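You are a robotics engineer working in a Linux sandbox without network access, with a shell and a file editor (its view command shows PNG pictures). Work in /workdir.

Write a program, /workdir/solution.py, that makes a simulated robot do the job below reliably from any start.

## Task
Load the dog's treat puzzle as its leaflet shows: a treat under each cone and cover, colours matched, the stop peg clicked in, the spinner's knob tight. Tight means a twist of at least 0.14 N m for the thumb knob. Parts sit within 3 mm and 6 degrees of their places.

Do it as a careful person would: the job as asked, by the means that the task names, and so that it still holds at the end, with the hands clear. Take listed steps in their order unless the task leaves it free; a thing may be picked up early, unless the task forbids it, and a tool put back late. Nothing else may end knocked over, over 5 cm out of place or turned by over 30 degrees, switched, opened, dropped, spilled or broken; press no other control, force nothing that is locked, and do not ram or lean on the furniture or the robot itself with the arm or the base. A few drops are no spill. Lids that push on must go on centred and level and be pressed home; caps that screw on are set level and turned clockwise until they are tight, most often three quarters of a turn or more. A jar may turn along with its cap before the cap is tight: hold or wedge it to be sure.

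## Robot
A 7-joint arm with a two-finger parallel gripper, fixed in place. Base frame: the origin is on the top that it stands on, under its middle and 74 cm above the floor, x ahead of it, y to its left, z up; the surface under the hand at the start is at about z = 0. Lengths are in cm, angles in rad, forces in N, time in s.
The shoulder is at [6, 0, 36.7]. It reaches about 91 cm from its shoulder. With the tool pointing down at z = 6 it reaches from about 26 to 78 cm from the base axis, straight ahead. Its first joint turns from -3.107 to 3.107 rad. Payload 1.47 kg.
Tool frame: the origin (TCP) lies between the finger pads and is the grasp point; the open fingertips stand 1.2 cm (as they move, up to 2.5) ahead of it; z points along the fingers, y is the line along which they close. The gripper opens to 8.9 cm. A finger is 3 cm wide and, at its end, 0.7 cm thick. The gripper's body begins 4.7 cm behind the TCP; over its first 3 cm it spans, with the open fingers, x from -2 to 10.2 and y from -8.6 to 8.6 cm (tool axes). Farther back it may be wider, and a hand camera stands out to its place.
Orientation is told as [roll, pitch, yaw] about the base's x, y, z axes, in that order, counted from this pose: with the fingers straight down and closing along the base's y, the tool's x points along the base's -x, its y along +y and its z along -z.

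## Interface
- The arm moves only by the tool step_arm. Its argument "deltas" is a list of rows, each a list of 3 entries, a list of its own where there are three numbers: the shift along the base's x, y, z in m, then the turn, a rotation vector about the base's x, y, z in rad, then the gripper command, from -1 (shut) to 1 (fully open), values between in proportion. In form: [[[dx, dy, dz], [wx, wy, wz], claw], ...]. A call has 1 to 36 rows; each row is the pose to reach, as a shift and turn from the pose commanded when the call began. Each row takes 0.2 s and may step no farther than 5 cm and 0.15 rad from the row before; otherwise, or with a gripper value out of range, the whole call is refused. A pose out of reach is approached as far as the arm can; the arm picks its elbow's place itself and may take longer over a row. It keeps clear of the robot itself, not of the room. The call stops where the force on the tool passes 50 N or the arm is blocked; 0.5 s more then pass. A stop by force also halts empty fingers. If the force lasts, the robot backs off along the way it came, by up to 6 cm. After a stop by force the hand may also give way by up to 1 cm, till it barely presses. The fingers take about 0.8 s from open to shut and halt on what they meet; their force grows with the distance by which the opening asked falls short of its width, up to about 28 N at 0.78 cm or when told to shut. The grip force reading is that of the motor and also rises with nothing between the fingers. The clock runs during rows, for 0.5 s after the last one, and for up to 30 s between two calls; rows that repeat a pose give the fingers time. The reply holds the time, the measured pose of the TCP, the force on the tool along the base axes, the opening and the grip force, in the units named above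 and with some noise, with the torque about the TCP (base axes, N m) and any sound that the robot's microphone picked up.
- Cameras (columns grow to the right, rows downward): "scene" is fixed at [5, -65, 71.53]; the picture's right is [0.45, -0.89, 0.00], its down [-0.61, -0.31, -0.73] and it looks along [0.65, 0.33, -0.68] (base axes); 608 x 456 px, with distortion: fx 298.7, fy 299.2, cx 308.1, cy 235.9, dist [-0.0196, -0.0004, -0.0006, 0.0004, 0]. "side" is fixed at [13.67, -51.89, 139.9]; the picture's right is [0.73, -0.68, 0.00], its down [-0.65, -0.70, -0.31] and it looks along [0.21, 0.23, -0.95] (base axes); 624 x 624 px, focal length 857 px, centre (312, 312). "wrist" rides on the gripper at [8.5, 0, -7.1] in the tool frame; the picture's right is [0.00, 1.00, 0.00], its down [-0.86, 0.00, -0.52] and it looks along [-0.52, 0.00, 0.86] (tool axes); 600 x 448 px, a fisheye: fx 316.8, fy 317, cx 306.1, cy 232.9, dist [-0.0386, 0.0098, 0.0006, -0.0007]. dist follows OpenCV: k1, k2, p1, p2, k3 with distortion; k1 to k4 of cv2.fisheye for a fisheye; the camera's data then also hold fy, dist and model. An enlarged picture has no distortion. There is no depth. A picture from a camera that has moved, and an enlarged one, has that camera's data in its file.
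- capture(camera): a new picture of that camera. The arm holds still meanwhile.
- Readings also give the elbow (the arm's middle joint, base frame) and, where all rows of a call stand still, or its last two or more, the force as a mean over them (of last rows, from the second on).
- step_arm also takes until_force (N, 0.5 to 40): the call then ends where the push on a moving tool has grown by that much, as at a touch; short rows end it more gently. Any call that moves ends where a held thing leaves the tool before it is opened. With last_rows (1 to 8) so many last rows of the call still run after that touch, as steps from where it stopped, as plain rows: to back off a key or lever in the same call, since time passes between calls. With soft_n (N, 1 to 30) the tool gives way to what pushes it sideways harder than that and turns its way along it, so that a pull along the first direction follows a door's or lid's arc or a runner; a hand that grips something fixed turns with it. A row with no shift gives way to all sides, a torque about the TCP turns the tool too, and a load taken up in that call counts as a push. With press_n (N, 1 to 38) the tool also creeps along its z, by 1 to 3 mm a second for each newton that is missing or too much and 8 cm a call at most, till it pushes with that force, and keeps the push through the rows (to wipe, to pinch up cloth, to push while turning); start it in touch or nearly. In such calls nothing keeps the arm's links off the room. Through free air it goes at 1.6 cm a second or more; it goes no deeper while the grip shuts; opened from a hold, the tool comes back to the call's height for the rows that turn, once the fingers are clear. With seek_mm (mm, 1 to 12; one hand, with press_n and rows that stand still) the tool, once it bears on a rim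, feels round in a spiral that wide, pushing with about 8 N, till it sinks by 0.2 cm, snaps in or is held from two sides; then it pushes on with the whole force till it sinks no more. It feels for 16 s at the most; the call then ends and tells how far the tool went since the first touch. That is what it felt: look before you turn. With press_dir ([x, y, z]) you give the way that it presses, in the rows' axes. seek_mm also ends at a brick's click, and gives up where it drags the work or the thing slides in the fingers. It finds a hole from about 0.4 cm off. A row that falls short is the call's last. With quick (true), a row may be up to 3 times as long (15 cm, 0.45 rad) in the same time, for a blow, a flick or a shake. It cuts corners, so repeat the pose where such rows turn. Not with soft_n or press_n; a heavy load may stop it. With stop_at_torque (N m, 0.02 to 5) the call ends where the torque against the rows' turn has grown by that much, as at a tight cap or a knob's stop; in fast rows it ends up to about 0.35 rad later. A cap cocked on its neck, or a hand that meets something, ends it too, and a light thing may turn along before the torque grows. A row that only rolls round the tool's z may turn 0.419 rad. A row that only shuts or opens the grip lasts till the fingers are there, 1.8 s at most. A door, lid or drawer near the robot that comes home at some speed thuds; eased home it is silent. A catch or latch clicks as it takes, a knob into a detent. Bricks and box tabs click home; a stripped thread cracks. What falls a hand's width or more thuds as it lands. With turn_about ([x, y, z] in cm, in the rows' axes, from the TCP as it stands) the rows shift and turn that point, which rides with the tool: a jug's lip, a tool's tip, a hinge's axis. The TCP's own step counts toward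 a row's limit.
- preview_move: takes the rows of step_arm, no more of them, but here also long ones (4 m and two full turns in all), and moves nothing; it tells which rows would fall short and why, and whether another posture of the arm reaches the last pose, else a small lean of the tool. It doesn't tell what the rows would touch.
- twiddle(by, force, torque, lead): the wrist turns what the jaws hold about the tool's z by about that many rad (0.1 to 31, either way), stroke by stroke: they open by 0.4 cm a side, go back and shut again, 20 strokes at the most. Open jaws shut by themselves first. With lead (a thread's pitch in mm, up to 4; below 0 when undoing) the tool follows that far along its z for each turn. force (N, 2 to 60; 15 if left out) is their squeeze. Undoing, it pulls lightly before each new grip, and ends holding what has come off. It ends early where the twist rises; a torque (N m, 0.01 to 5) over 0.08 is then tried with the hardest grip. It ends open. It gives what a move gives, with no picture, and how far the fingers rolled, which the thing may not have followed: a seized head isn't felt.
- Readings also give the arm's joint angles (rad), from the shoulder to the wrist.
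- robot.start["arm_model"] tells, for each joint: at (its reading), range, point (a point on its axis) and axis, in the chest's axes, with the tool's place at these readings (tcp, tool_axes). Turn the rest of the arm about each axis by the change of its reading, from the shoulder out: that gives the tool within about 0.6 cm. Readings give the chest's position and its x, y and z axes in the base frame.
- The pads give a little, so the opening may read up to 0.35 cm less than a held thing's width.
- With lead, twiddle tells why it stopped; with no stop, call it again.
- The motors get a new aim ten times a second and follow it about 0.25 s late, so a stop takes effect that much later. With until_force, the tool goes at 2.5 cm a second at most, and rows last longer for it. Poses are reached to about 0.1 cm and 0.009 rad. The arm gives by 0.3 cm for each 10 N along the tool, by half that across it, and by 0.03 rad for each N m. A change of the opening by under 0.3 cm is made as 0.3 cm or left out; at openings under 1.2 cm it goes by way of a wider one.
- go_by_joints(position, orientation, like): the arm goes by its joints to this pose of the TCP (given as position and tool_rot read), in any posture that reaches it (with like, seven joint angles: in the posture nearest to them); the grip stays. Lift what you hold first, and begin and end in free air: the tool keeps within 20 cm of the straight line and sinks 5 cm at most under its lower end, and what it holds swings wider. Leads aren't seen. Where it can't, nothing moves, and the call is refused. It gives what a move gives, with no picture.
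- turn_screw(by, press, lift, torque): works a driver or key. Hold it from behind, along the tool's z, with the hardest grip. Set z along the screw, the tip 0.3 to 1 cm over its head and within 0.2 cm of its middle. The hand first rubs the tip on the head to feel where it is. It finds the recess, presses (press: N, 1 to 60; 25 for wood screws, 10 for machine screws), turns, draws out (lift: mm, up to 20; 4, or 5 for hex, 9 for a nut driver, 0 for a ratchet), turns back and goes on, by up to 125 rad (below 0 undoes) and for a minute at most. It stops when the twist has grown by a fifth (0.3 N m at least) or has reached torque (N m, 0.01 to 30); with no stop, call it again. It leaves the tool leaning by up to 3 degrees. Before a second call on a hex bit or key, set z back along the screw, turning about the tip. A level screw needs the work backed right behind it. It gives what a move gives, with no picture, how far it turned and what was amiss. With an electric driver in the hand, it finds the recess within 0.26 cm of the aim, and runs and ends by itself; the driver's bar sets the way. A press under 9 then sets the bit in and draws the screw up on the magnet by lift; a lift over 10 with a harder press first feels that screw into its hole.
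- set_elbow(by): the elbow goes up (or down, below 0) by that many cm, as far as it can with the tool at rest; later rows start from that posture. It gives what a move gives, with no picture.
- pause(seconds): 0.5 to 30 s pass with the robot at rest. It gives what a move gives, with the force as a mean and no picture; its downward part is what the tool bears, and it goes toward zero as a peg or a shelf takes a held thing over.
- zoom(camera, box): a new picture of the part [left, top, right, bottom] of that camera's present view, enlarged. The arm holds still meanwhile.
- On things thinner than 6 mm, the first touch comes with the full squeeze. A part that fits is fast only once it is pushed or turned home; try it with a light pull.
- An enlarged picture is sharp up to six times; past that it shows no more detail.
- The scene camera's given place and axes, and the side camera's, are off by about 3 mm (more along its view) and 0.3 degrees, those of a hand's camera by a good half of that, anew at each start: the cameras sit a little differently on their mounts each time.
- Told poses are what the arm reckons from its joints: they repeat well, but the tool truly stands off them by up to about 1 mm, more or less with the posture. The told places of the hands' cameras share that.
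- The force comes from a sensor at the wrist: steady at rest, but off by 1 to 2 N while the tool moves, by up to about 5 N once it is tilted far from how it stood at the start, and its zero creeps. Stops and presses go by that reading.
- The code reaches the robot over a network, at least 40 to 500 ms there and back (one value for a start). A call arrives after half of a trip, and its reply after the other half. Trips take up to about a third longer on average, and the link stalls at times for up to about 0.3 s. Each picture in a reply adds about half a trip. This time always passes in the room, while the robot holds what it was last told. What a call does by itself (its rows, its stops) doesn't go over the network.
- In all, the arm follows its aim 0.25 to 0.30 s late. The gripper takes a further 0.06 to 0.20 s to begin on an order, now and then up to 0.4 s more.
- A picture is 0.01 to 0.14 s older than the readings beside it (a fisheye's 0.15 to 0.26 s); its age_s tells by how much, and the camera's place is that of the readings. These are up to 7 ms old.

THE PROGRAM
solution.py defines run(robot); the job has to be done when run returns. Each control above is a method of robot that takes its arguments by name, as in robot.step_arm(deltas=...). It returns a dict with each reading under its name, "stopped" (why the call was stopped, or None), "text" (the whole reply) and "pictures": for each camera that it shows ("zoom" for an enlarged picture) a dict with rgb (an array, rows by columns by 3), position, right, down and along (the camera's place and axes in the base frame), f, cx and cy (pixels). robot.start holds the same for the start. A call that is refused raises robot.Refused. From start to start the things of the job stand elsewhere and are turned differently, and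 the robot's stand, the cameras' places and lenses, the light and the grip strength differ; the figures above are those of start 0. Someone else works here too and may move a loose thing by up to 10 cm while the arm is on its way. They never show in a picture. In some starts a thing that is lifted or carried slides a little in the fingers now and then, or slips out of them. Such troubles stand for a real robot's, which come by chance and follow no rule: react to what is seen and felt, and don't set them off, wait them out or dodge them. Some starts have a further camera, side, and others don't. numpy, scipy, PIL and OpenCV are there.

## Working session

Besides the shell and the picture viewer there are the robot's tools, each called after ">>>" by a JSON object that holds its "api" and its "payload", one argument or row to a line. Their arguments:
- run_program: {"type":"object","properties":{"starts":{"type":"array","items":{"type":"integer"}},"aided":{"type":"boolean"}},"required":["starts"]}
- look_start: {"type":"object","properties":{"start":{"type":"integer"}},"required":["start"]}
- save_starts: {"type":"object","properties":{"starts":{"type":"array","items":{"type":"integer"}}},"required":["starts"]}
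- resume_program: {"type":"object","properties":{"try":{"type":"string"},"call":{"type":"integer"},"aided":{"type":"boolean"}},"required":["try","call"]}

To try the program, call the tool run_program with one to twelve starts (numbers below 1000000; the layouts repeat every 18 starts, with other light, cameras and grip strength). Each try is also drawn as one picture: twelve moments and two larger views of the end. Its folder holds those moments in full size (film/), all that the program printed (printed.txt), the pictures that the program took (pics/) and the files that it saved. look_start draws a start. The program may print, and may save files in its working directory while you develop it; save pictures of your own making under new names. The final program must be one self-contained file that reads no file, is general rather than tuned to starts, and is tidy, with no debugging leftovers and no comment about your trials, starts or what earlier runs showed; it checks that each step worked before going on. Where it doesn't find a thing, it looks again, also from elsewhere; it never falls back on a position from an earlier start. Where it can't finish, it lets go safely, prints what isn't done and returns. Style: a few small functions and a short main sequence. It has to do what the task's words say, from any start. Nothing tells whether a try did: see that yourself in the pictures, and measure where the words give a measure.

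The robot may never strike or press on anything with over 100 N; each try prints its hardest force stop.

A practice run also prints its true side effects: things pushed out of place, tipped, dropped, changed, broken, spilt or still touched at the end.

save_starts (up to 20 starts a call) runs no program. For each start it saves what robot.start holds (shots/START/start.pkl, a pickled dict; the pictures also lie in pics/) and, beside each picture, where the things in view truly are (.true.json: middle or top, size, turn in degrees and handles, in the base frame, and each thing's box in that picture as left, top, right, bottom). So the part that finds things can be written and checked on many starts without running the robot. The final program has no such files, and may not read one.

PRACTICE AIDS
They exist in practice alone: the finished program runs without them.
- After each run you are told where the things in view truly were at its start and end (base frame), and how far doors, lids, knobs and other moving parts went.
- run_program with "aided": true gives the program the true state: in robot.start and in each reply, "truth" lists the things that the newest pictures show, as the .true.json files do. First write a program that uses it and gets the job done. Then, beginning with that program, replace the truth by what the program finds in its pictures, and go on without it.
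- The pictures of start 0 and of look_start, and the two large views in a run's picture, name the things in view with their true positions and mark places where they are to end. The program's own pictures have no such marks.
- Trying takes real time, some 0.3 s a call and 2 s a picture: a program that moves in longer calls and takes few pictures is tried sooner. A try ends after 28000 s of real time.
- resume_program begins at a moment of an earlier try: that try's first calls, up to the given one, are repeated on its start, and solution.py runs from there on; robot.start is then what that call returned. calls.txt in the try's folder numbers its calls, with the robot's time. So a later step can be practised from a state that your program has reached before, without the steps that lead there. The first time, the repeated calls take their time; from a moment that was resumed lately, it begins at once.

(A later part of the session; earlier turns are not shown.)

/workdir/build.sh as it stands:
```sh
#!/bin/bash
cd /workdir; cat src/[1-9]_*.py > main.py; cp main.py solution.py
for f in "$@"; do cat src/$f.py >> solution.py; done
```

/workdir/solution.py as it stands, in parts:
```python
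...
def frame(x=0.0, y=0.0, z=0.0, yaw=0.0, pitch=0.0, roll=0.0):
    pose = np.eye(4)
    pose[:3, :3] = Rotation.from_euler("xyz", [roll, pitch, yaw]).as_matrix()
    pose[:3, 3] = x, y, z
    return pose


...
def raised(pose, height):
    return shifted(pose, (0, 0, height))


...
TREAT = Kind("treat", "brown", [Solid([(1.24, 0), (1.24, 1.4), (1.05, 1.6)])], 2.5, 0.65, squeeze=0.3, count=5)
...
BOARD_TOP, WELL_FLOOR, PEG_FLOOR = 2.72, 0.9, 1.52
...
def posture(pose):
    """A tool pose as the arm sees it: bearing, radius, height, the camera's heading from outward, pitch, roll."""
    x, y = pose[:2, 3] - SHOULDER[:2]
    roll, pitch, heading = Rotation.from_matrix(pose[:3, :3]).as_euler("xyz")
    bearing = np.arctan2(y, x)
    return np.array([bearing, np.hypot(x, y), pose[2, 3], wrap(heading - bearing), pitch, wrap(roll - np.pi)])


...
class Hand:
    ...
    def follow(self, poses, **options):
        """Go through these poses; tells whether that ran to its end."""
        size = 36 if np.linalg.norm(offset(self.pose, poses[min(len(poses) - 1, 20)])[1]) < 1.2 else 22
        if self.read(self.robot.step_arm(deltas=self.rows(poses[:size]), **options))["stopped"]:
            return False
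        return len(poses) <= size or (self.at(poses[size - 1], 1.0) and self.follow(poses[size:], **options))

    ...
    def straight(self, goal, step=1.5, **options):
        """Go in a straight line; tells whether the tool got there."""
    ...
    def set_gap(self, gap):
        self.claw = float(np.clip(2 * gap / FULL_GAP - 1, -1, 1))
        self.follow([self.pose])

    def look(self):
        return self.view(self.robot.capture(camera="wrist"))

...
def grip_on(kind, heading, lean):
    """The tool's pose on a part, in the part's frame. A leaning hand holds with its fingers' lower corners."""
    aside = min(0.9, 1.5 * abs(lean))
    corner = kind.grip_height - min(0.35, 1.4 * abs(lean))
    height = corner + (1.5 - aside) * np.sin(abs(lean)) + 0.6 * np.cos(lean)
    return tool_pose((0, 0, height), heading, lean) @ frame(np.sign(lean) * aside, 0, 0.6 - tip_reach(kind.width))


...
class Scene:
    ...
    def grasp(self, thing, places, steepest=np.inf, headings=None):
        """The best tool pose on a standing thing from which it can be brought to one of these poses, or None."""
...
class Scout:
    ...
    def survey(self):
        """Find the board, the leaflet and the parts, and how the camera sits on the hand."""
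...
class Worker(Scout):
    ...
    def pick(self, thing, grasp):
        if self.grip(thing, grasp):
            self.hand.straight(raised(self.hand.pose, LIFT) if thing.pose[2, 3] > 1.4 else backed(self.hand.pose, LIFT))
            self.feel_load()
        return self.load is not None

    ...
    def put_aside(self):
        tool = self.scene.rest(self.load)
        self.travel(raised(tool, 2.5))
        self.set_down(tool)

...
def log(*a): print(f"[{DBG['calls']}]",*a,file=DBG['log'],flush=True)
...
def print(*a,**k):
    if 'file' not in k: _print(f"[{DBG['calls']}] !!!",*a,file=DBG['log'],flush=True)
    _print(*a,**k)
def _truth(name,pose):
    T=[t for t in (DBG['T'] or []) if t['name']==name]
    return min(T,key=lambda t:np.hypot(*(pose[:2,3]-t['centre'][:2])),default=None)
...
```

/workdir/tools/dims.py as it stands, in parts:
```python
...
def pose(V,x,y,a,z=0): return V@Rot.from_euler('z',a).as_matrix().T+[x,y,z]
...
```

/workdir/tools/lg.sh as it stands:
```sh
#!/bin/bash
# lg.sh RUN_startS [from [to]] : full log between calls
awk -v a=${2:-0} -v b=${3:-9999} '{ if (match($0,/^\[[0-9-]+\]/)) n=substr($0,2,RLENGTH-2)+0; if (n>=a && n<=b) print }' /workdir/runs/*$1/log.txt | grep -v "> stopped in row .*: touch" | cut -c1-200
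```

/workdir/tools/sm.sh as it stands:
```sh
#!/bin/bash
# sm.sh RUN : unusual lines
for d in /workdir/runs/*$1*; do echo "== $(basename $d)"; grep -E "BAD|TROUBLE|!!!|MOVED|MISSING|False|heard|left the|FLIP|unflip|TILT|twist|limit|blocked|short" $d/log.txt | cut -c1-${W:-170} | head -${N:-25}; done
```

```bash
cd /workdir; N=14 W=190 tools/sm.sh 026; cat tools/t_treat.sh; ls start0/pics
```

```text
== 026_start11
[78] grip: treat False gap 4.03 f 0.1 r76 psi -0.0 lean 22 t=140.6
[165]   > heard: snap F [1.5, -0.4, 11.4] M [0.09, 0.11, 0.0] gap 2.69
[184] measure: purple cone MISSING (n72 s0.59 e0.133) err [ 0.1  -0.03  0.02]
[184] confirm TROUBLE the purple cone is not in its place (n72 s0.59 e0.133)
[184] !!! Trying again: the purple cone is not in its place.
[212] measure: purple cone MISSING (n65 s0.54 e0.134) err [ 0.56 -0.47  0.53]
[212] grip: purple cone False gap 4.24 f 0.0 r47 psi -0.1 lean -2 t=405.1
[212] !!! Trying again: the purple cone could not be gripped again.
[239] grip TROUBLE there is no way to grip the purple cone 
[239] !!! Trying again: there is no way to grip the purple cone.
[264] grip TROUBLE there is no way to grip the purple cone 
[264] !!! Trying again: there is no way to grip the purple cone.
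[289] grip TROUBLE there is no way to grip the purple cone 
[289] !!! Trying again: there is no way to grip the purple cone.
== 026_start12
[117] check_load: (n73 s1.00 e0.011) MOVED [-0.07  0.02  0.34] [-0.07  0.    0.48] err [ 0.    0.05 -0.41] yaw -0.2
[155]   > heard: snap | stopped in row 3: the force on the tool passed its limit at 50 N (the readings are from after the stop) F [-1.5, -0.4, 0.9] M [0.09, 0.1, 0.02] gap 2.69
[158] measure: stop peg  (n70 s0.93 e0.062) err [-0.02 -0.06  0.02] TILT 2
[172] measure: purple cone MISSING (n78 s0.63 e0.127) err [-0.06  0.04  0.02]
[172] confirm TROUBLE the purple cone is not in its place (n78 s0.63 e0.127)
[172] !!! Trying again: the purple cone is not in its place.
[210] measure: purple cone MISSING (n24 s0.32 e0.206) err [-0.04  0.43 -0.54]
[210] grip: purple cone False gap 4.24 f 0.1 r43 psi 1.5 lean -32 t=379.7
[247] measure: purple cone MISSING (n28 s0.38 e0.193) err [-0.11  0.21 -0.34]
[247] grip: purple cone False gap 4.24 f 0.0 r43 psi 1.6 lean -33 t=461.7
[286] measure: purple cone MISSING (n25 s0.31 e0.215) err [-0.02  0.38 -0.61]
[286] grip: purple cone False gap 4.32 f 0.0 r43 psi 1.6 lean -25 t=545.1
[323] measure: purple cone MISSING (n28 s0.35 e0.205) err [-0.11  0.09 -0.15]
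[323] grip: purple cone False gap 4.32 f 0.0 r43 psi 1.5 lean -32 t=626.8
== 026_start13
[28] check_board: False (n313 s0.87 e0.085)(n313 s0.87 e0.085)(n313 s0.87 e0.086) err [ 0.14 -0.07] 0.8
[61] measure: treat MISSING (n0 s0.00 e0.300) err [-0.05 -0.07  0.  ]
[61] confirm TROUBLE the treat is not in its place (n0 s0.00 e0.300)
[61] !!! Trying again: the treat is not in its place.
[85] measure: treat MISSING (n15 s0.65 e0.126) err [0.04 0.07 0.  ]
[85] confirm TROUBLE the treat is not in its place (n15 s0.65 e0.126)
[85] !!! Trying again: the treat is not in its place.
[109] measure: treat MISSING (n11 s0.33 e0.204) err [ 0.08  0.03 -3.1 ]
[109] confirm TROUBLE the treat is not in its place (n11 s0.33 e0.204)
[109] !!! Trying again: the treat is not in its place.
[129] check_load: (n26 s0.84 e0.060) MOVED [-0.37  0.01  0.67] [-0.09  0.    0.16] err [-0.01 -0.06 -0.72]
[136] measure: treat MISSING (n24 s0.46 e0.178) err [0.15 0.01 0.  ]
[136] confirm TROUBLE the treat is not in its place (n24 s0.46 e0.178)
[136] !!! Trying again: the treat is not in its place.
== 026_start14
[47] confirm: (n23 s0.96 e0.030)RESULT treat [ 0.39  0.1  -0.  ] yaw -0 tilt 0 t=99.4 BAD
[83]   > stopped in row 7: the held thing left the tool F [-0.3, -0.4, -0.4] M [0.07, -0.04, 0.02] gap 2.17
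[83] travel TROUBLE the treat slipped out of the fingers 
[83] !!! Trying again: the treat slipped out of the fingers.
[100] grip: treat False gap 3.97 f 0.0 r36 psi 0.2 lean -0 t=201.7
[147] measure: yellow cover MISSING (n10 s1.00 e0.002) err [ 0.08 -0.06 -0.  ] yaw -0.3
[147] confirm TROUBLE the yellow cover is not in its place (n10 s1.00 e0.002)
[147] !!! Trying again: the yellow cover is not in its place.
[163] travel TROUBLE the yellow cover slipped out of the fingers 
[163] !!! Trying again: the yellow cover slipped out of the fingers.
[181] travel TROUBLE the yellow cover slipped out of the fingers 
[181] !!! Trying again: the yellow cover slipped out of the fingers.
[198] travel TROUBLE the yellow cover slipped out of the fingers 
[198] !!! Trying again: the yellow cover slipped out of the fingers.
== 026_start15
[22] grip: treat False gap 4.0 f 0.0 r31 psi -0.7 lean -0 t=51.9
[87] grip TROUBLE there is no way to grip the treat 
[87] !!! Trying again: there is no way to grip the treat.
[118] check_load: (n57 s1.00 e0.007) MOVED [-0.21  0.    0.37] [-0.42  0.    0.73] err [-0.07 -0.01 -0.45] yaw -0.8
[187]   > heard: snap F [1.7, -0.4, 20.2] M [-0.01, 0.14, -0.06] gap 2.69
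[208] measure: purple cone MISSING (n56 s0.47 e0.161) err [-0.04 -0.03  0.02]
[208] confirm TROUBLE the purple cone is not in its place (n56 s0.47 e0.161)
[208] !!! Trying again: the purple cone is not in its place.
[245] measure: purple cone MISSING (n63 s0.59 e0.134) err [-0.04 -0.17  0.31]
[245] grip: purple cone False gap 4.22 f 0.0 r45 psi 1.5 lean -1 t=531.7
[281] measure: purple cone MISSING (n63 s0.59 e0.136) err [ 0.   -0.15  0.24]
[281] grip: purple cone False gap 4.29 f 0.0 r45 psi 1.5 lean 0 t=619.9
[320] measure: purple cone MISSING (n35 s0.37 e0.191) err [-0.1  -0.19  0.15]
[320] grip: purple cone False gap 4.29 f 0.1 r45 psi 1.4 lean -6 t=709.5
== 026_start16
[29] confirm: (n34 s1.00 e0.026)RESULT treat [ 0.34 -0.12 -0.  ] yaw 0 tilt 0 t=56.4 BAD
[93] grip: yellow cover False gap 3.72 f 0.1 r18 psi 0.5 lean -30 t=163.3
[110] travel TROUBLE there is no free way for the arm 
[110] !!! Trying again: there is no free way for the arm.
[116] unflip: q [ 0.8  -0.5   0.01  2.64  0.02  0.5  -0.02]
[145] measure: yellow cover MISSING (n10 s1.00 e0.015) err [-0.01 -0.22 -0.  ] yaw 0.1
[145] confirm TROUBLE the yellow cover is not in its place (n10 s1.00 e0.015)
[145] !!! Trying again: the yellow cover is not in its place.
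[154] grip TROUBLE there is no way to grip the yellow cover 
[154] !!! Trying again: there is no way to grip the yellow cover.
[171] travel TROUBLE the yellow cover slipped out of the fingers 
[171] !!! Trying again: the yellow cover slipped out of the fingers.
[189] travel TROUBLE the yellow cover slipped out of the fingers 
[189] !!! Trying again: the yellow cover slipped out of the fingers.
#!/bin/bash
for d in "$@"; do for f in /workdir/runs/$d/log.txt; do awk '/pick: treat True/{p=$8" "$9" psi"$11" lean"$13} /check_load/{c=$0; sub(/.*err/,"",c)} /lower:/{l=$3" z"$6} /RESULT treat/{r=$0; sub(/.*treat /,"",r); sub(/yaw.*tilt/,"",r); sub(/t=.*/,"",r); gsub(/[\[\]]/,"",r); split(r,a," "); printf "%.2f  %s | %s | %s | %s\n", sqrt(a[1]^2+a[2]^2), r, p, c, l}' $f; done; done | sort -r
000_scene.json
000_scene.png
000_side.json
000_side.png
000_wrist.json
000_wrist.png
```

View /workdir/start0/pics/000_side.png

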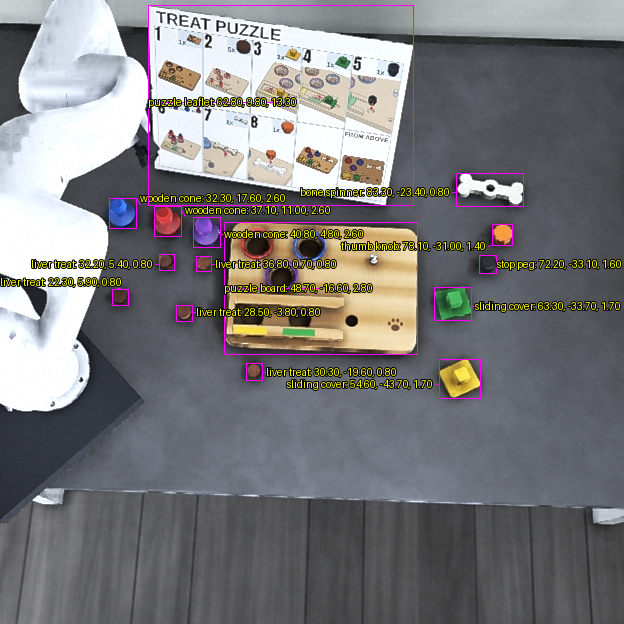

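```bash
cd /workdir; sed -i 's#/pick: treat True/#/(pick|grip): treat True/#' tools/t_treat.sh; tools/t_treat.sh '019*' '025*' '026*' | head -32; tools/t_treat.sh '019*' '025*' '026*' | wc -l; tools/lg.sh 026_start14 20 48
```

```text
0.40   0.39  0.1  -0.    0  | 4.9 r39 psi0.1 lean-15 |  [-0.17  0.01 -0.02] | -0.01 z6.6)
0.39  -0.38  0.08  0.    0  | 5.7 r22 psi0.0 lean-15 |  [-0.18  0.09  0.02] | 0.02 z6.5)
0.36   0.34 -0.12 -0.    0  | 3.4 r53 psi-0.0 lean-0 |  [-0.09 -0.13 -0.06] | -0.03 z5.7)
0.34  -0.26  0.22  0.    0  | 6.9 r25 psi0.1 lean-8 |  [-0.1   0.04  0.01] | 0.01 z5.6)
0.31   0.31 -0.03 -0.    0  | 4.9 r20 psi-0.1 lean-22 |  [ 0.03 -0.03 -0.  ] | -0.00 z6.5)
0.29   0.28  0.09 -0.    0  | 4.6 r40 psi-0.3 lean-0 |  [-0.04 -0.03  0.03] | 0.03 z5.7)
0.28  -0.07  0.27  0.    0  | 4.4 r56 psi0.0 lean-0 |  [-0.02 -0.01  0.02] | -0.02 z6.5)
0.26  -0.07 -0.25  0.    0  | 6.2 r15 psi-1.8 lean56 |  [-0.01 -0.07  0.03] | 0.03 z7.0)
0.25  -0.25  0.02  0.    0  | 4.3 r60 psi0.1 lean-0 |  [-0.03 -0.03  0.03] | 0.02 z5.6)
0.24  -0.21  0.11 -0.    0  | 5.3 r27 psi0.1 lean-8 |  [ 0.1  -0.02 -0.05] | 0.04 z6.6)
0.24   0.23  0.05 -0.    0  | 3.8 r26 psi-0.0 lean-8 |  [ 0.01 -0.02 -0.01] | 0.03 z5.6)
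0.24   0.05 -0.23 -0.    0  | 6.1 r81 psi-0.1 lean37 |  [-0.    0.    0.05] | 0.10 z7.2)
0.21  -0.14  0.15  0.    0  | 6.2 r26 psi0.0 lean-8 |  [-0.05  0.08 -0.04] | 0.04 z6.5)
0.21   0.14 -0.16 -0.    0  | 5.1 r20 psi-0.1 lean-22 |  [ 0.11 -0.03  0.02] | 0.02 z7.2)
0.20  -0.17 -0.1   0.    0  | 4.1 r66 psi-0.0 lean-0 |  [-0.12 -0.03 -0.05] | 0.06 z6.5)
0.19  -0.1   0.16 -0.    0  | 6.0 r17 psi0.1 lean-22 |  [-0.1   0.02 -0.02] | -0.07 z7.2)
0.18  -0.17 -0.06 -0.    0  | 5.4 r69 psi-0.1 lean-0 |  [-0.04  0.03  0.  ] | 0.03 z6.6)
0.18  -0.07  0.17 -0.    0  | 6.9 r24 psi-0.1 lean-8 |  [ 0.08 -0.01 -0.02] | 0.08 z6.5)
0.18  -0.03  0.18 -0.    0  | 7.1 r25 psi0.0 lean-8 |  [-0.05  0.1  -0.01] | -0.01 z6.6)
0.18   0.14 -0.11 -0.    0  | 4.5 r27 psi0.1 lean-8 |  [ 0.01 -0.02 -0.03] | -0.02 z6.6)
0.18   0.04  0.18 -0.    0  | 6.4 r34 psi-1.4 lean-0 |  [-0.01 -0.02  0.05] | -0.02 z5.7)
0.17  -0.16 -0.06 -0.    0  | 6.2 r32 psi1.2 lean-0 |  [-0.14  0.04 -0.03] | 0.09 z6.5)
0.17  -0.07 -0.15 -0.    0  | 5.3 r59 psi-0.1 lean-0 |  [ 0.06 -0.14  0.01] | 0.06 z6.5)
0.17  -0.07 -0.15  0.    0  | 6.6 r32 psi-0.1 lean-0 |  [-0.02  0.03 -0.02] | 0.04 z5.7)
0.17   0.17 -0.03 -0.    0  | 4.3 r29 psi0.1 lean-0 |  [ 0.05  0.03 -0.02] | -0.02 z5.7)
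0.16  -0.07 -0.14 -0.    0  | 5.9 r66 psi-0.0 lean-0 |  [-0.03  0.02 -0.01] | -0.06 z6.6)
0.16  -0.03 -0.16  0.    0  | 6.5 r19 psi-0.0 lean-22 |  [-0.02  0.06  0.06] | 0.02 z7.2)
0.16  -0.01  0.16 -0.    0  | 5.7 r20 psi-0.0 lean-22 |  [ 0.06  0.06 -0.02] | -0.03 z7.2)
0.16   0.15 -0.06 -0.    0  | 5.2 r74 psi-0.1 lean22 |  [ 0.01  0.03 -0.02] | 0.01 z6.1)
0.15  0.06 0.14 0.    0  | 5.8 r32 psi-0.0 lean-0 |  [-0.06 -0.12  0.03] | 0.04 z5.7)
0.15  -0.11  0.1   0.    0  | 5.8 r62 psi-0.3 lean-0 |  [-0.11  0.06 -0.01] | 0.03 z6.5)
0.15   0.13 -0.08 -0.    0  | 4.4 r63 psi0.4 lean-0 |  [ 0.03  0.01 -0.04] | 0.00 z5.6)
75
[22] measure: treat  (n71 s1.00 e0.023) err [-0.04 -0.07  0.  ]
[25] grip: treat True gap 2.39 f 4.6 r40 psi -0.3 lean -0 t=60.9
[28] check_load: (n29 s0.88 e0.069)  err [-0.04 -0.03  0.03]
[28] check_board: True (n350 s0.96 e0.046) err [-0.04 -0.17] 0.1
[30] lower: 0.03 (tool z 5.7)
[33] check_board: True (n435 s0.98 e0.038) err [-0.08 -0.15] -0.1
[33] measure: treat  (n33 s1.00 e0.025) err [ 0.01 -0.09  0.  ]
[33] confirm: (n33 s1.00 e0.025)RESULT treat [ 0.28  0.09 -0.  ] yaw 0 tilt 0 t=73.6
[36] measure: treat  (n71 s1.00 e0.018) err [ 0.01 -0.09  0.  ]
[39] grip: treat True gap 2.39 f 4.9 r39 psi 0.1 lean -15 t=85.5
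[42] check_load: (n25 s0.76 e0.111)  err [-0.17  0.01 -0.02]
[42] check_board: True (n250 s0.93 e0.035) err [-0.03 -0.11] -0.1
[44] lower: -0.01 (tool z 6.6)
[47] check_board: True (n339 s0.92 e0.045) err [-0.05 -0.12] -0.1
[47] measure: treat  (n23 s0.96 e0.030) err [-0.06 -0.05  0.  ]
[47] confirm: (n23 s0.96 e0.030)RESULT treat [ 0.39  0.1  -0.  ] yaw -0 tilt 0 t=99.4 BAD
```

```bash
cd /workdir; cat > src/x_t.py <<'EOF'

def run(robot):
    w=Worker(robot); w.survey(); h=w.hand; s=w.scene
    t=min((t for t in s.loose if t.kind is TREAT),key=lambda t:abs(posture(t.pose)[1]-42))
    spot=s.board@frame(11.5,-3,BOARD_TOP)
    w.pick(t,s.grasp(t,t.pose[None])); w.put_aside(); t=s.loose[-1]; spot=t.pose.copy(); b=posture(spot)[0]
    R={}
    def tr(): h.look(); return np.array(_truth('liver treat',t.pose)['centre']),_truth('liver treat',t.pose)['tilt']
    for rep in range(6):
      for lean in (0,-0.26):
        for gaps in ([3.3],[2.75],[2.55,3.3],[8]):
            g=frame(*t.pose[:3,3],b)@grip_on(TREAT,0,lean)
            h.set_gap(4); h.straight(raised(g,1.5)); h.straight(g); h.set_gap(2.2)
            up=raised(frame(*spot[:3,3],b)@grip_on(TREAT,0,lean),2.3)
            h.straight(raised(g,2)); h.straight(up); t.pose=spot.copy(); a,ta=tr()
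            for gap in gaps: h.set_gap(gap)
            h.follow([h.pose]); c,tc=tr(); d=(c-a)@frame(yaw=b)[:3,:3]
            t.pose=frame(*c[:2],BOARD_TOP)
            R.setdefault((lean,str(gaps)),[]).append([d[0],d[1]]); log(lean,gaps,d,ta,tc)
            if tc>5 and tc<170: break
    for k,v in R.items(): v=np.array(v); print(k,'mean',v.mean(0),'sd',v.std(0),'max',np.linalg.norm(v,axis=1).max().round(2))
EOF
./build.sh dbg x_t; grep -n "^def run" solution.py
```

```text
1376:def run(robot):
1473:def run(robot):
1479:def run(robot):
```

>>> {"api": "run_program", "payload": {
  "starts": [0],
  "aided": true
}}

```text
start 0: the program ran to its end; ended at 616 s after 518 calls; force stops 0; side effects: none; picture: runs/027_start0/film.png
truly, at the start (base frame, cm): puzzle board middle [48.7, -16.6, 2.8], turned -46.0 degrees; liver treat middle [30.3, -19.6, 0.8], turned -22.0 degrees; liver treat middle [28.5, -3.8, 0.8], turned -25.0 degrees; liver treat middle [22.3, 5.9, 0.8], turned 1.0 degrees; liver treat middle [36.8, 0.7, 0.8], turned 63.0 degrees; liver treat middle [32.2, 5.4, 0.8], turned 131.0 degrees; wooden cone middle [37.1, 11.0, 2.6], turned -55.0 degrees; wooden cone middle [32.3, 17.6, 2.6], turned -78.0 degrees; wooden cone middle [40.8, 4.8, 2.6], turned -50.0 degrees; sliding cover middle [54.6, -43.7, 1.7], turned -18.0 degrees; sliding cover middle [63.3, -33.7, 1.7], turned -31.0 degrees; bone spinner middle [83.3, -23.4, 0.8], turned -54.0 degrees; stop peg middle [72.2, -33.1, 1.6], turned -61.0 degrees; thumb knob middle [78.1, -31.0, 1.4], turned -77.0 degrees; puzzle leaflet middle [62.8, 9.8, 13.3], turned -53.0 degrees
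truly, at the end (base frame, cm): puzzle board middle [48.7, -16.6, 2.8], turned -46.0 degrees; liver treat middle [30.0, -19.7, 0.8], turned -20.0 degrees; liver treat middle [28.5, -3.8, 0.8], turned -25.0 degrees; liver treat middle [22.3, 5.9, 0.8], turned 1.0 degrees; liver treat middle [36.8, 0.7, 0.8], turned 63.0 degrees; liver treat middle [32.2, 5.4, 0.8], turned 131.0 degrees; wooden cone middle [37.1, 11.0, 2.6], turned -55.0 degrees; wooden cone middle [32.3, 17.6, 2.6], turned -78.0 degrees; wooden cone middle [40.8, 4.8, 2.6], turned -50.0 degrees; sliding cover middle [54.6, -43.7, 1.7], turned -18.0 degrees; sliding cover middle [63.3, -33.7, 1.7], turned -31.0 degrees; bone spinner middle [83.3, -23.4, 0.8], turned -54.0 degrees; stop peg middle [72.2, -33.1, 1.6], turned -61.0 degrees; thumb knob middle [78.1, -31.0, 1.4], turned -77.0 degrees; puzzle leaflet middle [62.8, 9.8, 13.3], turned -53.0 degrees
(0, '[3.3]') mean [0.01 0.01] sd [0.03 0.02] max 0.1
(0, '[2.75]') mean [0. 0.] sd [0. 0.] max 0.0
(0, '[2.55, 3.3]') mean [0. 0.] sd [0. 0.] max 0.0
(0, '[8]') mean [0. 0.] sd [0. 0.] max 0.0
(-0.26, '[3.3]') mean [0. 0.] sd [0. 0.] max 0.0
(-0.26, '[2.75]') mean [0. 0.] sd [0. 0.] max 0.0
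(-0.26, '[2.55, 3.3]') mean [0. 0.] sd [0. 0.] max 0.0
(-0.26, '[8]') mean [0. 0.] sd [0. 0.] max 0.0
```

```bash
cd /workdir; sed -i 's/t.pose=frame(\*c\[:2\],BOARD_TOP)/t.pose=frame(*c[:2],spot[2,3])/; s/log(lean,gaps,d,ta,tc)/log(lean,gaps,d,ta,tc,a)/' src/x_t.py; ./build.sh dbg x_t
```

```text
(no output)
```

>>> {"api": "run_program", "payload": {
  "starts": [0],
  "aided": true
}}

```text
start 0: the program ran to its end; ended at 606 s after 518 calls; force stops 0; side effects: none; picture: runs/028_start0/film.png
truly, at the start (base frame, cm): puzzle board middle [48.7, -16.6, 2.8], turned -46.0 degrees; liver treat middle [30.3, -19.6, 0.8], turned -22.0 degrees; liver treat middle [28.5, -3.8, 0.8], turned -25.0 degrees; liver treat middle [22.3, 5.9, 0.8], turned 1.0 degrees; liver treat middle [36.8, 0.7, 0.8], turned 63.0 degrees; liver treat middle [32.2, 5.4, 0.8], turned 131.0 degrees; wooden cone middle [37.1, 11.0, 2.6], turned -55.0 degrees; wooden cone middle [32.3, 17.6, 2.6], turned -78.0 degrees; wooden cone middle [40.8, 4.8, 2.6], turned -50.0 degrees; sliding cover middle [54.6, -43.7, 1.7], turned -18.0 degrees; sliding cover middle [63.3, -33.7, 1.7], turned -31.0 degrees; bone spinner middle [83.3, -23.4, 0.8], turned -54.0 degrees; stop peg middle [72.2, -33.1, 1.6], turned -61.0 degrees; thumb knob middle [78.1, -31.0, 1.4], turned -77.0 degrees; puzzle leaflet middle [62.8, 9.8, 13.3], turned -53.0 degrees
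truly, at the end (base frame, cm): puzzle board middle [48.7, -16.6, 2.8], turned -46.0 degrees; liver treat middle [29.9, -19.4, 0.8], turned -24.0 degrees; liver treat middle [28.5, -3.8, 0.8], turned -25.0 degrees; liver treat middle [22.3, 5.9, 0.8], turned 1.0 degrees; liver treat middle [36.8, 0.7, 0.8], turned 63.0 degrees; liver treat middle [32.2, 5.4, 0.8], turned 131.0 degrees; wooden cone middle [37.1, 11.0, 2.6], turned -55.0 degrees; wooden cone middle [32.3, 17.6, 2.6], turned -78.0 degrees; wooden cone middle [40.8, 4.8, 2.6], turned -50.0 degrees; sliding cover middle [54.6, -43.7, 1.7], turned -18.0 degrees; sliding cover middle [63.3, -33.7, 1.7], turned -31.0 degrees; bone spinner middle [83.3, -23.4, 0.8], turned -54.0 degrees; stop peg middle [72.2, -33.1, 1.6], turned -61.0 degrees; thumb knob middle [78.1, -31.0, 1.4], turned -77.0 degrees; puzzle leaflet middle [62.8, 9.8, 13.3], turned -53.0 degrees
(0, '[3.3]') mean [0.   0.02] sd [0.01 0.05] max 0.14
(0, '[2.75]') mean [ 0.07 -0.01] sd [0.11 0.08] max 0.32
(0, '[2.55, 3.3]') mean [ 0.02 -0.  ] sd [0.05 0.01] max 0.14
(0, '[8]') mean [ 0.06 -0.04] sd [0.05 0.26] max 0.58
(-0.26, '[3.3]') mean [ 0.03 -0.3 ] sd [0.05 0.16] max 0.5
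(-0.26, '[2.75]') mean [0.02 0.16] sd [0.07 0.27] max 0.64
(-0.26, '[2.55, 3.3]') mean [-0.01 -0.41] sd [0.05 0.23] max 0.71
(-0.26, '[8]') mean [-0.01  0.1 ] sd [0.09 0.12] max 0.36
```

```bash
cd /workdir; grep -E "^\[[0-9]+\] (0|-0.26) " runs/028_start0/log.txt | sort -k2,3 -s | cut -c1-100
```

```text
[98] -0.26 [2.55, 3.3] [ 0.   0.  -2.3] 0 0 [ 30.1 -19.7   3.1]
[180] -0.26 [2.55, 3.3] [-0.06 -0.56 -2.4 ] 0 0 [ 29.9 -19.6   3.2]
[262] -0.26 [2.55, 3.3] [ 0.04 -0.36 -2.4 ] 1 0 [ 30.  -19.7   3.2]
[344] -0.26 [2.55, 3.3] [ 0.09 -0.58 -2.3 ] 0 0 [ 30.  -19.6   3.1]
[426] -0.26 [2.55, 3.3] [-0.03 -0.28 -2.2 ] 0 0 [ 30.  -19.6   3. ]
[508] -0.26 [2.55, 3.3] [-0.07 -0.7  -2.3 ] 0 0 [ 30.  -19.6   3.1]
[87] -0.26 [2.75] [-0.09 -0.2  -2.3 ] 0 0 [ 30.  -19.6   3.1]
[169] -0.26 [2.75] [ 0.   0.  -2.3] 0 0 [ 29.9 -19.6   3.1]
[251] -0.26 [2.75] [ 0.03  0.28 -2.3 ] 0 0 [ 29.9 -19.5   3.1]
[333] -0.26 [2.75] [ 0.03  0.28 -2.2 ] 0 0 [ 29.9 -19.6   3. ]
[415] -0.26 [2.75] [ 0.13  0.63 -2.2 ] 0 0 [ 30.  -19.6   3. ]
[497] -0.26 [2.75] [ 0.   0.  -2.2] 0 0 [ 29.9 -19.6   3. ]
[77] -0.26 [3.3] [ 0.02 -0.5  -2.3 ] 0 0 [ 30.  -19.7   3.1]
[159] -0.26 [3.3] [-0.01 -0.14 -2.3 ] 1 0 [ 29.9 -19.7   3.1]
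[241] -0.26 [3.3] [-0.01 -0.14 -2.4 ] 0 0 [ 30.  -19.6   3.2]
[323] -0.26 [3.3] [ 0.13 -0.15 -2.3 ] 0 0 [ 29.9 -19.6   3.1]
[405] -0.26 [3.3] [ 0.02 -0.5  -2.3 ] 1 0 [ 29.9 -19.6   3.1]
[487] -0.26 [3.3] [ 0.04 -0.36 -2.3 ] 0 0 [ 30.  -19.7   3.1]
[108] -0.26 [8] [ 0.   0.  -2.2] 0 0 [ 29.9 -19.6   3. ]
[190] -0.26 [8] [ 0.01  0.14 -2.2 ] 1 0 [ 29.8 -19.6   3. ]
[272] -0.26 [8] [ 0.   0.  -2.3] 0 0 [ 29.9 -19.6   3.1]
[354] -0.26 [8] [ 0.   0.  -2.4] 1 0 [ 29.9 -19.7   3.2]
[436] -0.26 [8] [ 0.1   0.34 -2.3 ] 0 0 [ 30.  -19.6   3.1]
[518] -0.26 [8] [-0.2   0.09 -2.3 ] 0 0 [ 30.  -19.6   3.1]
[57] 0 [2.55, 3.3] [ 0.   0.  -2.4] 0 0 [ 30.  -19.7   3.2]
[139] 0 [2.55, 3.3] [ 0.14 -0.01 -2.2 ] 1 0 [ 29.9 -19.6   3. ]
[221] 0 [2.55, 3.3] [ 0.   0.  -2.3] 1 0 [ 29.9 -19.7   3.1]
[303] 0 [2.55, 3.3] [ 0.   0.  -2.3] 0 0 [ 30.  -19.6   3.1]
[385] 0 [2.55, 3.3] [ 0.   0.  -2.3] 1 0 [ 30.  -19.6   3.1]
[467] 0 [2.55, 3.3] [ 0.   0.  -2.3] 1 0 [ 30.  -19.6   3.1]
[46] 0 [2.75] [ 0.   0.  -2.3] 1 0 [ 30.  -19.6   3.1]
[128] 0 [2.75] [ 0.3   0.11 -2.3 ] 1 0 [ 29.9 -19.6   3.1]
[210] 0 [2.75] [ 0.   0.  -2.3] 0 0 [ 29.9 -19.6   3.1]
[292] 0 [2.75] [ 0.06 -0.08 -2.2 ] 0 0 [ 29.9 -19.6   3. ]
[374] 0 [2.75] [ 0.08  0.06 -2.2 ] 1 0 [ 29.9 -19.6   3. ]
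[456] 0 [2.75] [-0.01 -0.14 -2.2 ] 1 0 [ 30.  -19.6   3. ]
[36] 0 [3.3] [ 0.   0.  -2.3] 0 0 [ 30.  -19.7   3.1]
[118] 0 [3.3] [ 0.   0.  -2.4] 0 0 [ 30.1 -19.6   3.2]
[200] 0 [3.3] [ 0.   0.  -2.3] 1 0 [ 29.9 -19.7   3.1]
[282] 0 [3.3] [ 0.   0.  -2.4] 1 0 [ 30.  -19.6   3.2]
[364] 0 [3.3] [ 0.   0.  -2.2] 0 0 [ 29.9 -19.5   3. ]
[446] 0 [3.3] [ 0.01  0.14 -2.3 ] 1 0 [ 30.  -19.7   3.1]
[67] 0 [8] [ 0.03  0.28 -2.3 ] 0 0 [ 29.9 -19.7   3.1]
[149] 0 [8] [ 0.14 -0.01 -2.4 ] 0 0 [ 29.9 -19.5   3.2]
[231] 0 [8] [ 0.09 -0.58 -2.2 ] 0 0 [ 30.  -19.6   3. ]
[313] 0 [8] [ 0.08  0.06 -2.4 ] 0 0 [ 29.9 -19.6   3.2]
[395] 0 [8] [ 0.   0.  -2.3] 0 0 [ 30.  -19.6   3.1]
[477] 0 [8] [ 0.   0.  -2.2] 1 0 [ 30.  -19.6   3. ]
```

```bash
cd /workdir; tools/lg.sh 026_start12 138 159; for r in 025_start8 025_start9 026_start11 026_start15; do grep -E "grip: stop peg True|pick: stop peg True|push:|snap|RESULT stop" runs/$r/log.txt | cut -c1-110 | sed 's/^\[[0-9]*\] //; s/push: //; s/F \[[^,]*,[^,]*,//' | tr '\n' ';'; echo; done; cat /tmp/r1.py
```

```text
[140] check_load: (n40 s0.95 e0.053)  err [ 0.04 -0.01 -0.07]
[140] check_board: True (n283 s0.95 e0.040) err [-0.04 -0.06] 0.4
[142] lower: 1.07 (tool z 5.8)
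[143]   > the tool went since the first touch: [-0.07, 0.14, -0.54] | stopped in row 8: it sank and bears again, or is held from two sides F [0.7, -0.3, 0.3] M [0.01, 0.05, 0.0] gap 2.69
[144] push: 6 z 6.29 F [-1.2, 0.5, 4.1]
[145] push: 9 z 6.29 F [-3.1, 1.6, 9.0]
[146] push: 12 z 6.28 F [-2.1, 0.4, 9.8]
[147] push: 15 z 6.25 F [-2.3, 1.0, 13.2]
[148] push: 18 z 6.22 F [-2.3, 1.6, 16.8]
[149] push: 21 z 6.20 F [-2.7, 0.9, 18.6]
[150] push: 24 z 6.14 F [-3.0, 1.1, 22.0]
[151] push: 27 z 6.09 F [-3.2, 2.0, 25.6]
[152] push: 30 z 6.08 F [-2.1, 1.2, 26.8]
[153] push: 33 z 5.94 F [-1.6, 1.1, 27.5]
[154] push: 36 z 5.64 F [-1.6, 0.6, 28.7]
[155]   > heard: snap | stopped in row 3: the force on the tool passed its limit at 50 N (the readings are from after the stop) F [-1.5, -0.4, 0.9] M [0.09, 0.1, 0.02] gap 2.69
[155] push: 39 z 5.31 F [-1.5, -0.4, 0.9]
[158] check_board: True (n333 s0.96 e0.042) err [-0.02 -0.14] 0.2
[158] measure: stop peg  (n70 s0.93 e0.062) err [-0.02 -0.06  0.02] TILT 2
[158] confirm: (n70 s0.93 e0.062)RESULT stop peg [ 0.01  0.03 -0.02] yaw 0 tilt 2 t=276.3
pick: stop peg True gap 2.68 f 24.0 r68 psi 0.0 lean -0 t=300.5;6 z 6.16  8.0];9 z 6.16  9.2];12 z 6.16  11.4];15 z 6.12  15.3];18 z 6.12  16.7];  > heard: snap  11.3] M [-0.09, -0.05, -0.02] gap 2.68;21 z 5.75  11.3];3 z 5.75  3.1];confirm: RESULT stop peg [-0.    0.07 -0.02] yaw 0 tilt 0 t=343.0;
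pick: stop peg True gap 2.69 f 24.3 r25 psi 0.1 lean -8 t=271.6;pick: stop peg True gap 2.69 f 25.1 r43 psi -0.0 lean -0 t=290.7;6 z 6.15  8.5];9 z 6.15  9.4];12 z 6.14  12.2];15 z 6.08  15.7];18 z 6.08  16.6];  > heard: snap  10.9] M [0.02, -0.02, 0.02] gap 2.69;21 z 5.68  10.9];3 z 5.68  1.6];confirm: RESULT stop peg [ 0.02  0.   -0.02] yaw 0 tilt 0 t=328.7;
grip: stop peg True gap 2.69 f 23.3 r24 psi -0.1 lean -8 t=276.8;6 z 6.05  8.3];9 z 6.05  8.1];12 z 6.04  12.4];15 z 6.01  14.3];18 z 5.99  16.5];  > heard: snap  11.4] M [0.09, 0.11, 0.0] gap 2.69;21 z 5.60  11.4];4 z 5.60  2.0];confirm: (n73 s0.99 e0.049)RESULT stop peg [ 0.    0.11 -0.02] yaw 0 tilt 0 t=318.2;
grip: stop peg True gap 2.69 f 22.5 r69 psi -0.0 lean -0 t=350.0;6 z 6.19  6.7];9 z 6.20  9.4];12 z 6.19  10.9];15 z 6.19  14.7];18 z 6.15  18.5];21 z 6.12  17.8];24 z 6.07  24.1];27 z 6.01  24.1];  > heard: snap  20.2] M [-0.01, 0.14, -0.06] gap 2.69;30 z 5.62  20.2];12 z 5.62  13.5];6 z 5.62  5.9];1 z 5.62  0.7];confirm: (n74 s0.99 e0.047)RESULT stop peg [-0.    0.07 -0.02] yaw -0 tilt 0 t=403.1;
import sys; sys.path[:0]=['/workdir','/workdir/tools']
from vw import *
def why(s,start,goal,gap,load):
    end=posture(goal); r=s.room(np.array([pose_at(start),goal]),gap,load=load); least=min(1.5,r.min()-.1); print('start',start,'end',end,'least',least,'ends',r.min(0))
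    names=['table','stand','easel','wall','board']+[t.kind.name for t in s.things()]
    for height in (0,10,15,24,38):
        for radii in ((0,100),(28,64),(38,55)):
            ends=np.array([start,start,start,end,end,end]); ends[1:5,2]=np.maximum(ends[1:5,2],height); ends[2:4,1]=np.clip(ends[2:4,1],*radii)
            poses=np.array(sweep(ends)+[goal]*2); st=np.linalg.norm(wrist_of(poses)-SHOULDER,axis=1); r=s.room(poses,gap,load=load); i,j=np.unravel_index(r.argmin(),r.shape)
            print(height,radii,f'stretch {st.min():.1f} {st.max():.1f} room {r.min():.2f} {names[i]} at',posture(poses[j]))
d,v=load('25.7',45); s=scene_of(d); th=min([t for t in s.loose if t.kind is TREAT],key=lambda t:apart(t.pose,d['tool']))
places=(np.array([raised(frame(*RINGS['purple'],WELL_FLOOR),x) for x in (1.6,2,2.5,3.1,3.8)])[:,None]@TREAT.turns).reshape(-1,4,4)
g=s.grasp(th,s.board@places); s.loose.remove(th); L=Thing(TREAT,inv(g)@th.pose); c=s.place_costs(s.board@places,inv(L.pose),L)
why(s,posture(backed(g,LIFT)),raised(s.board@places[c.argmin()]@inv(L.pose),3),2.41,L)
d,v=load('25.5',88); s=scene_of(d); th=[t for t in s.loose if t.kind is COVERS[0]][0]; th.pose=th.pose@frame(yaw=np.pi/2)
g=s.grasp(th,s.board@frame(*MOUTH,BOARD_TOP)@th.kind.turns); why(s,posture(d['tool']),backed(g,APPROACH),4.2,None)
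```

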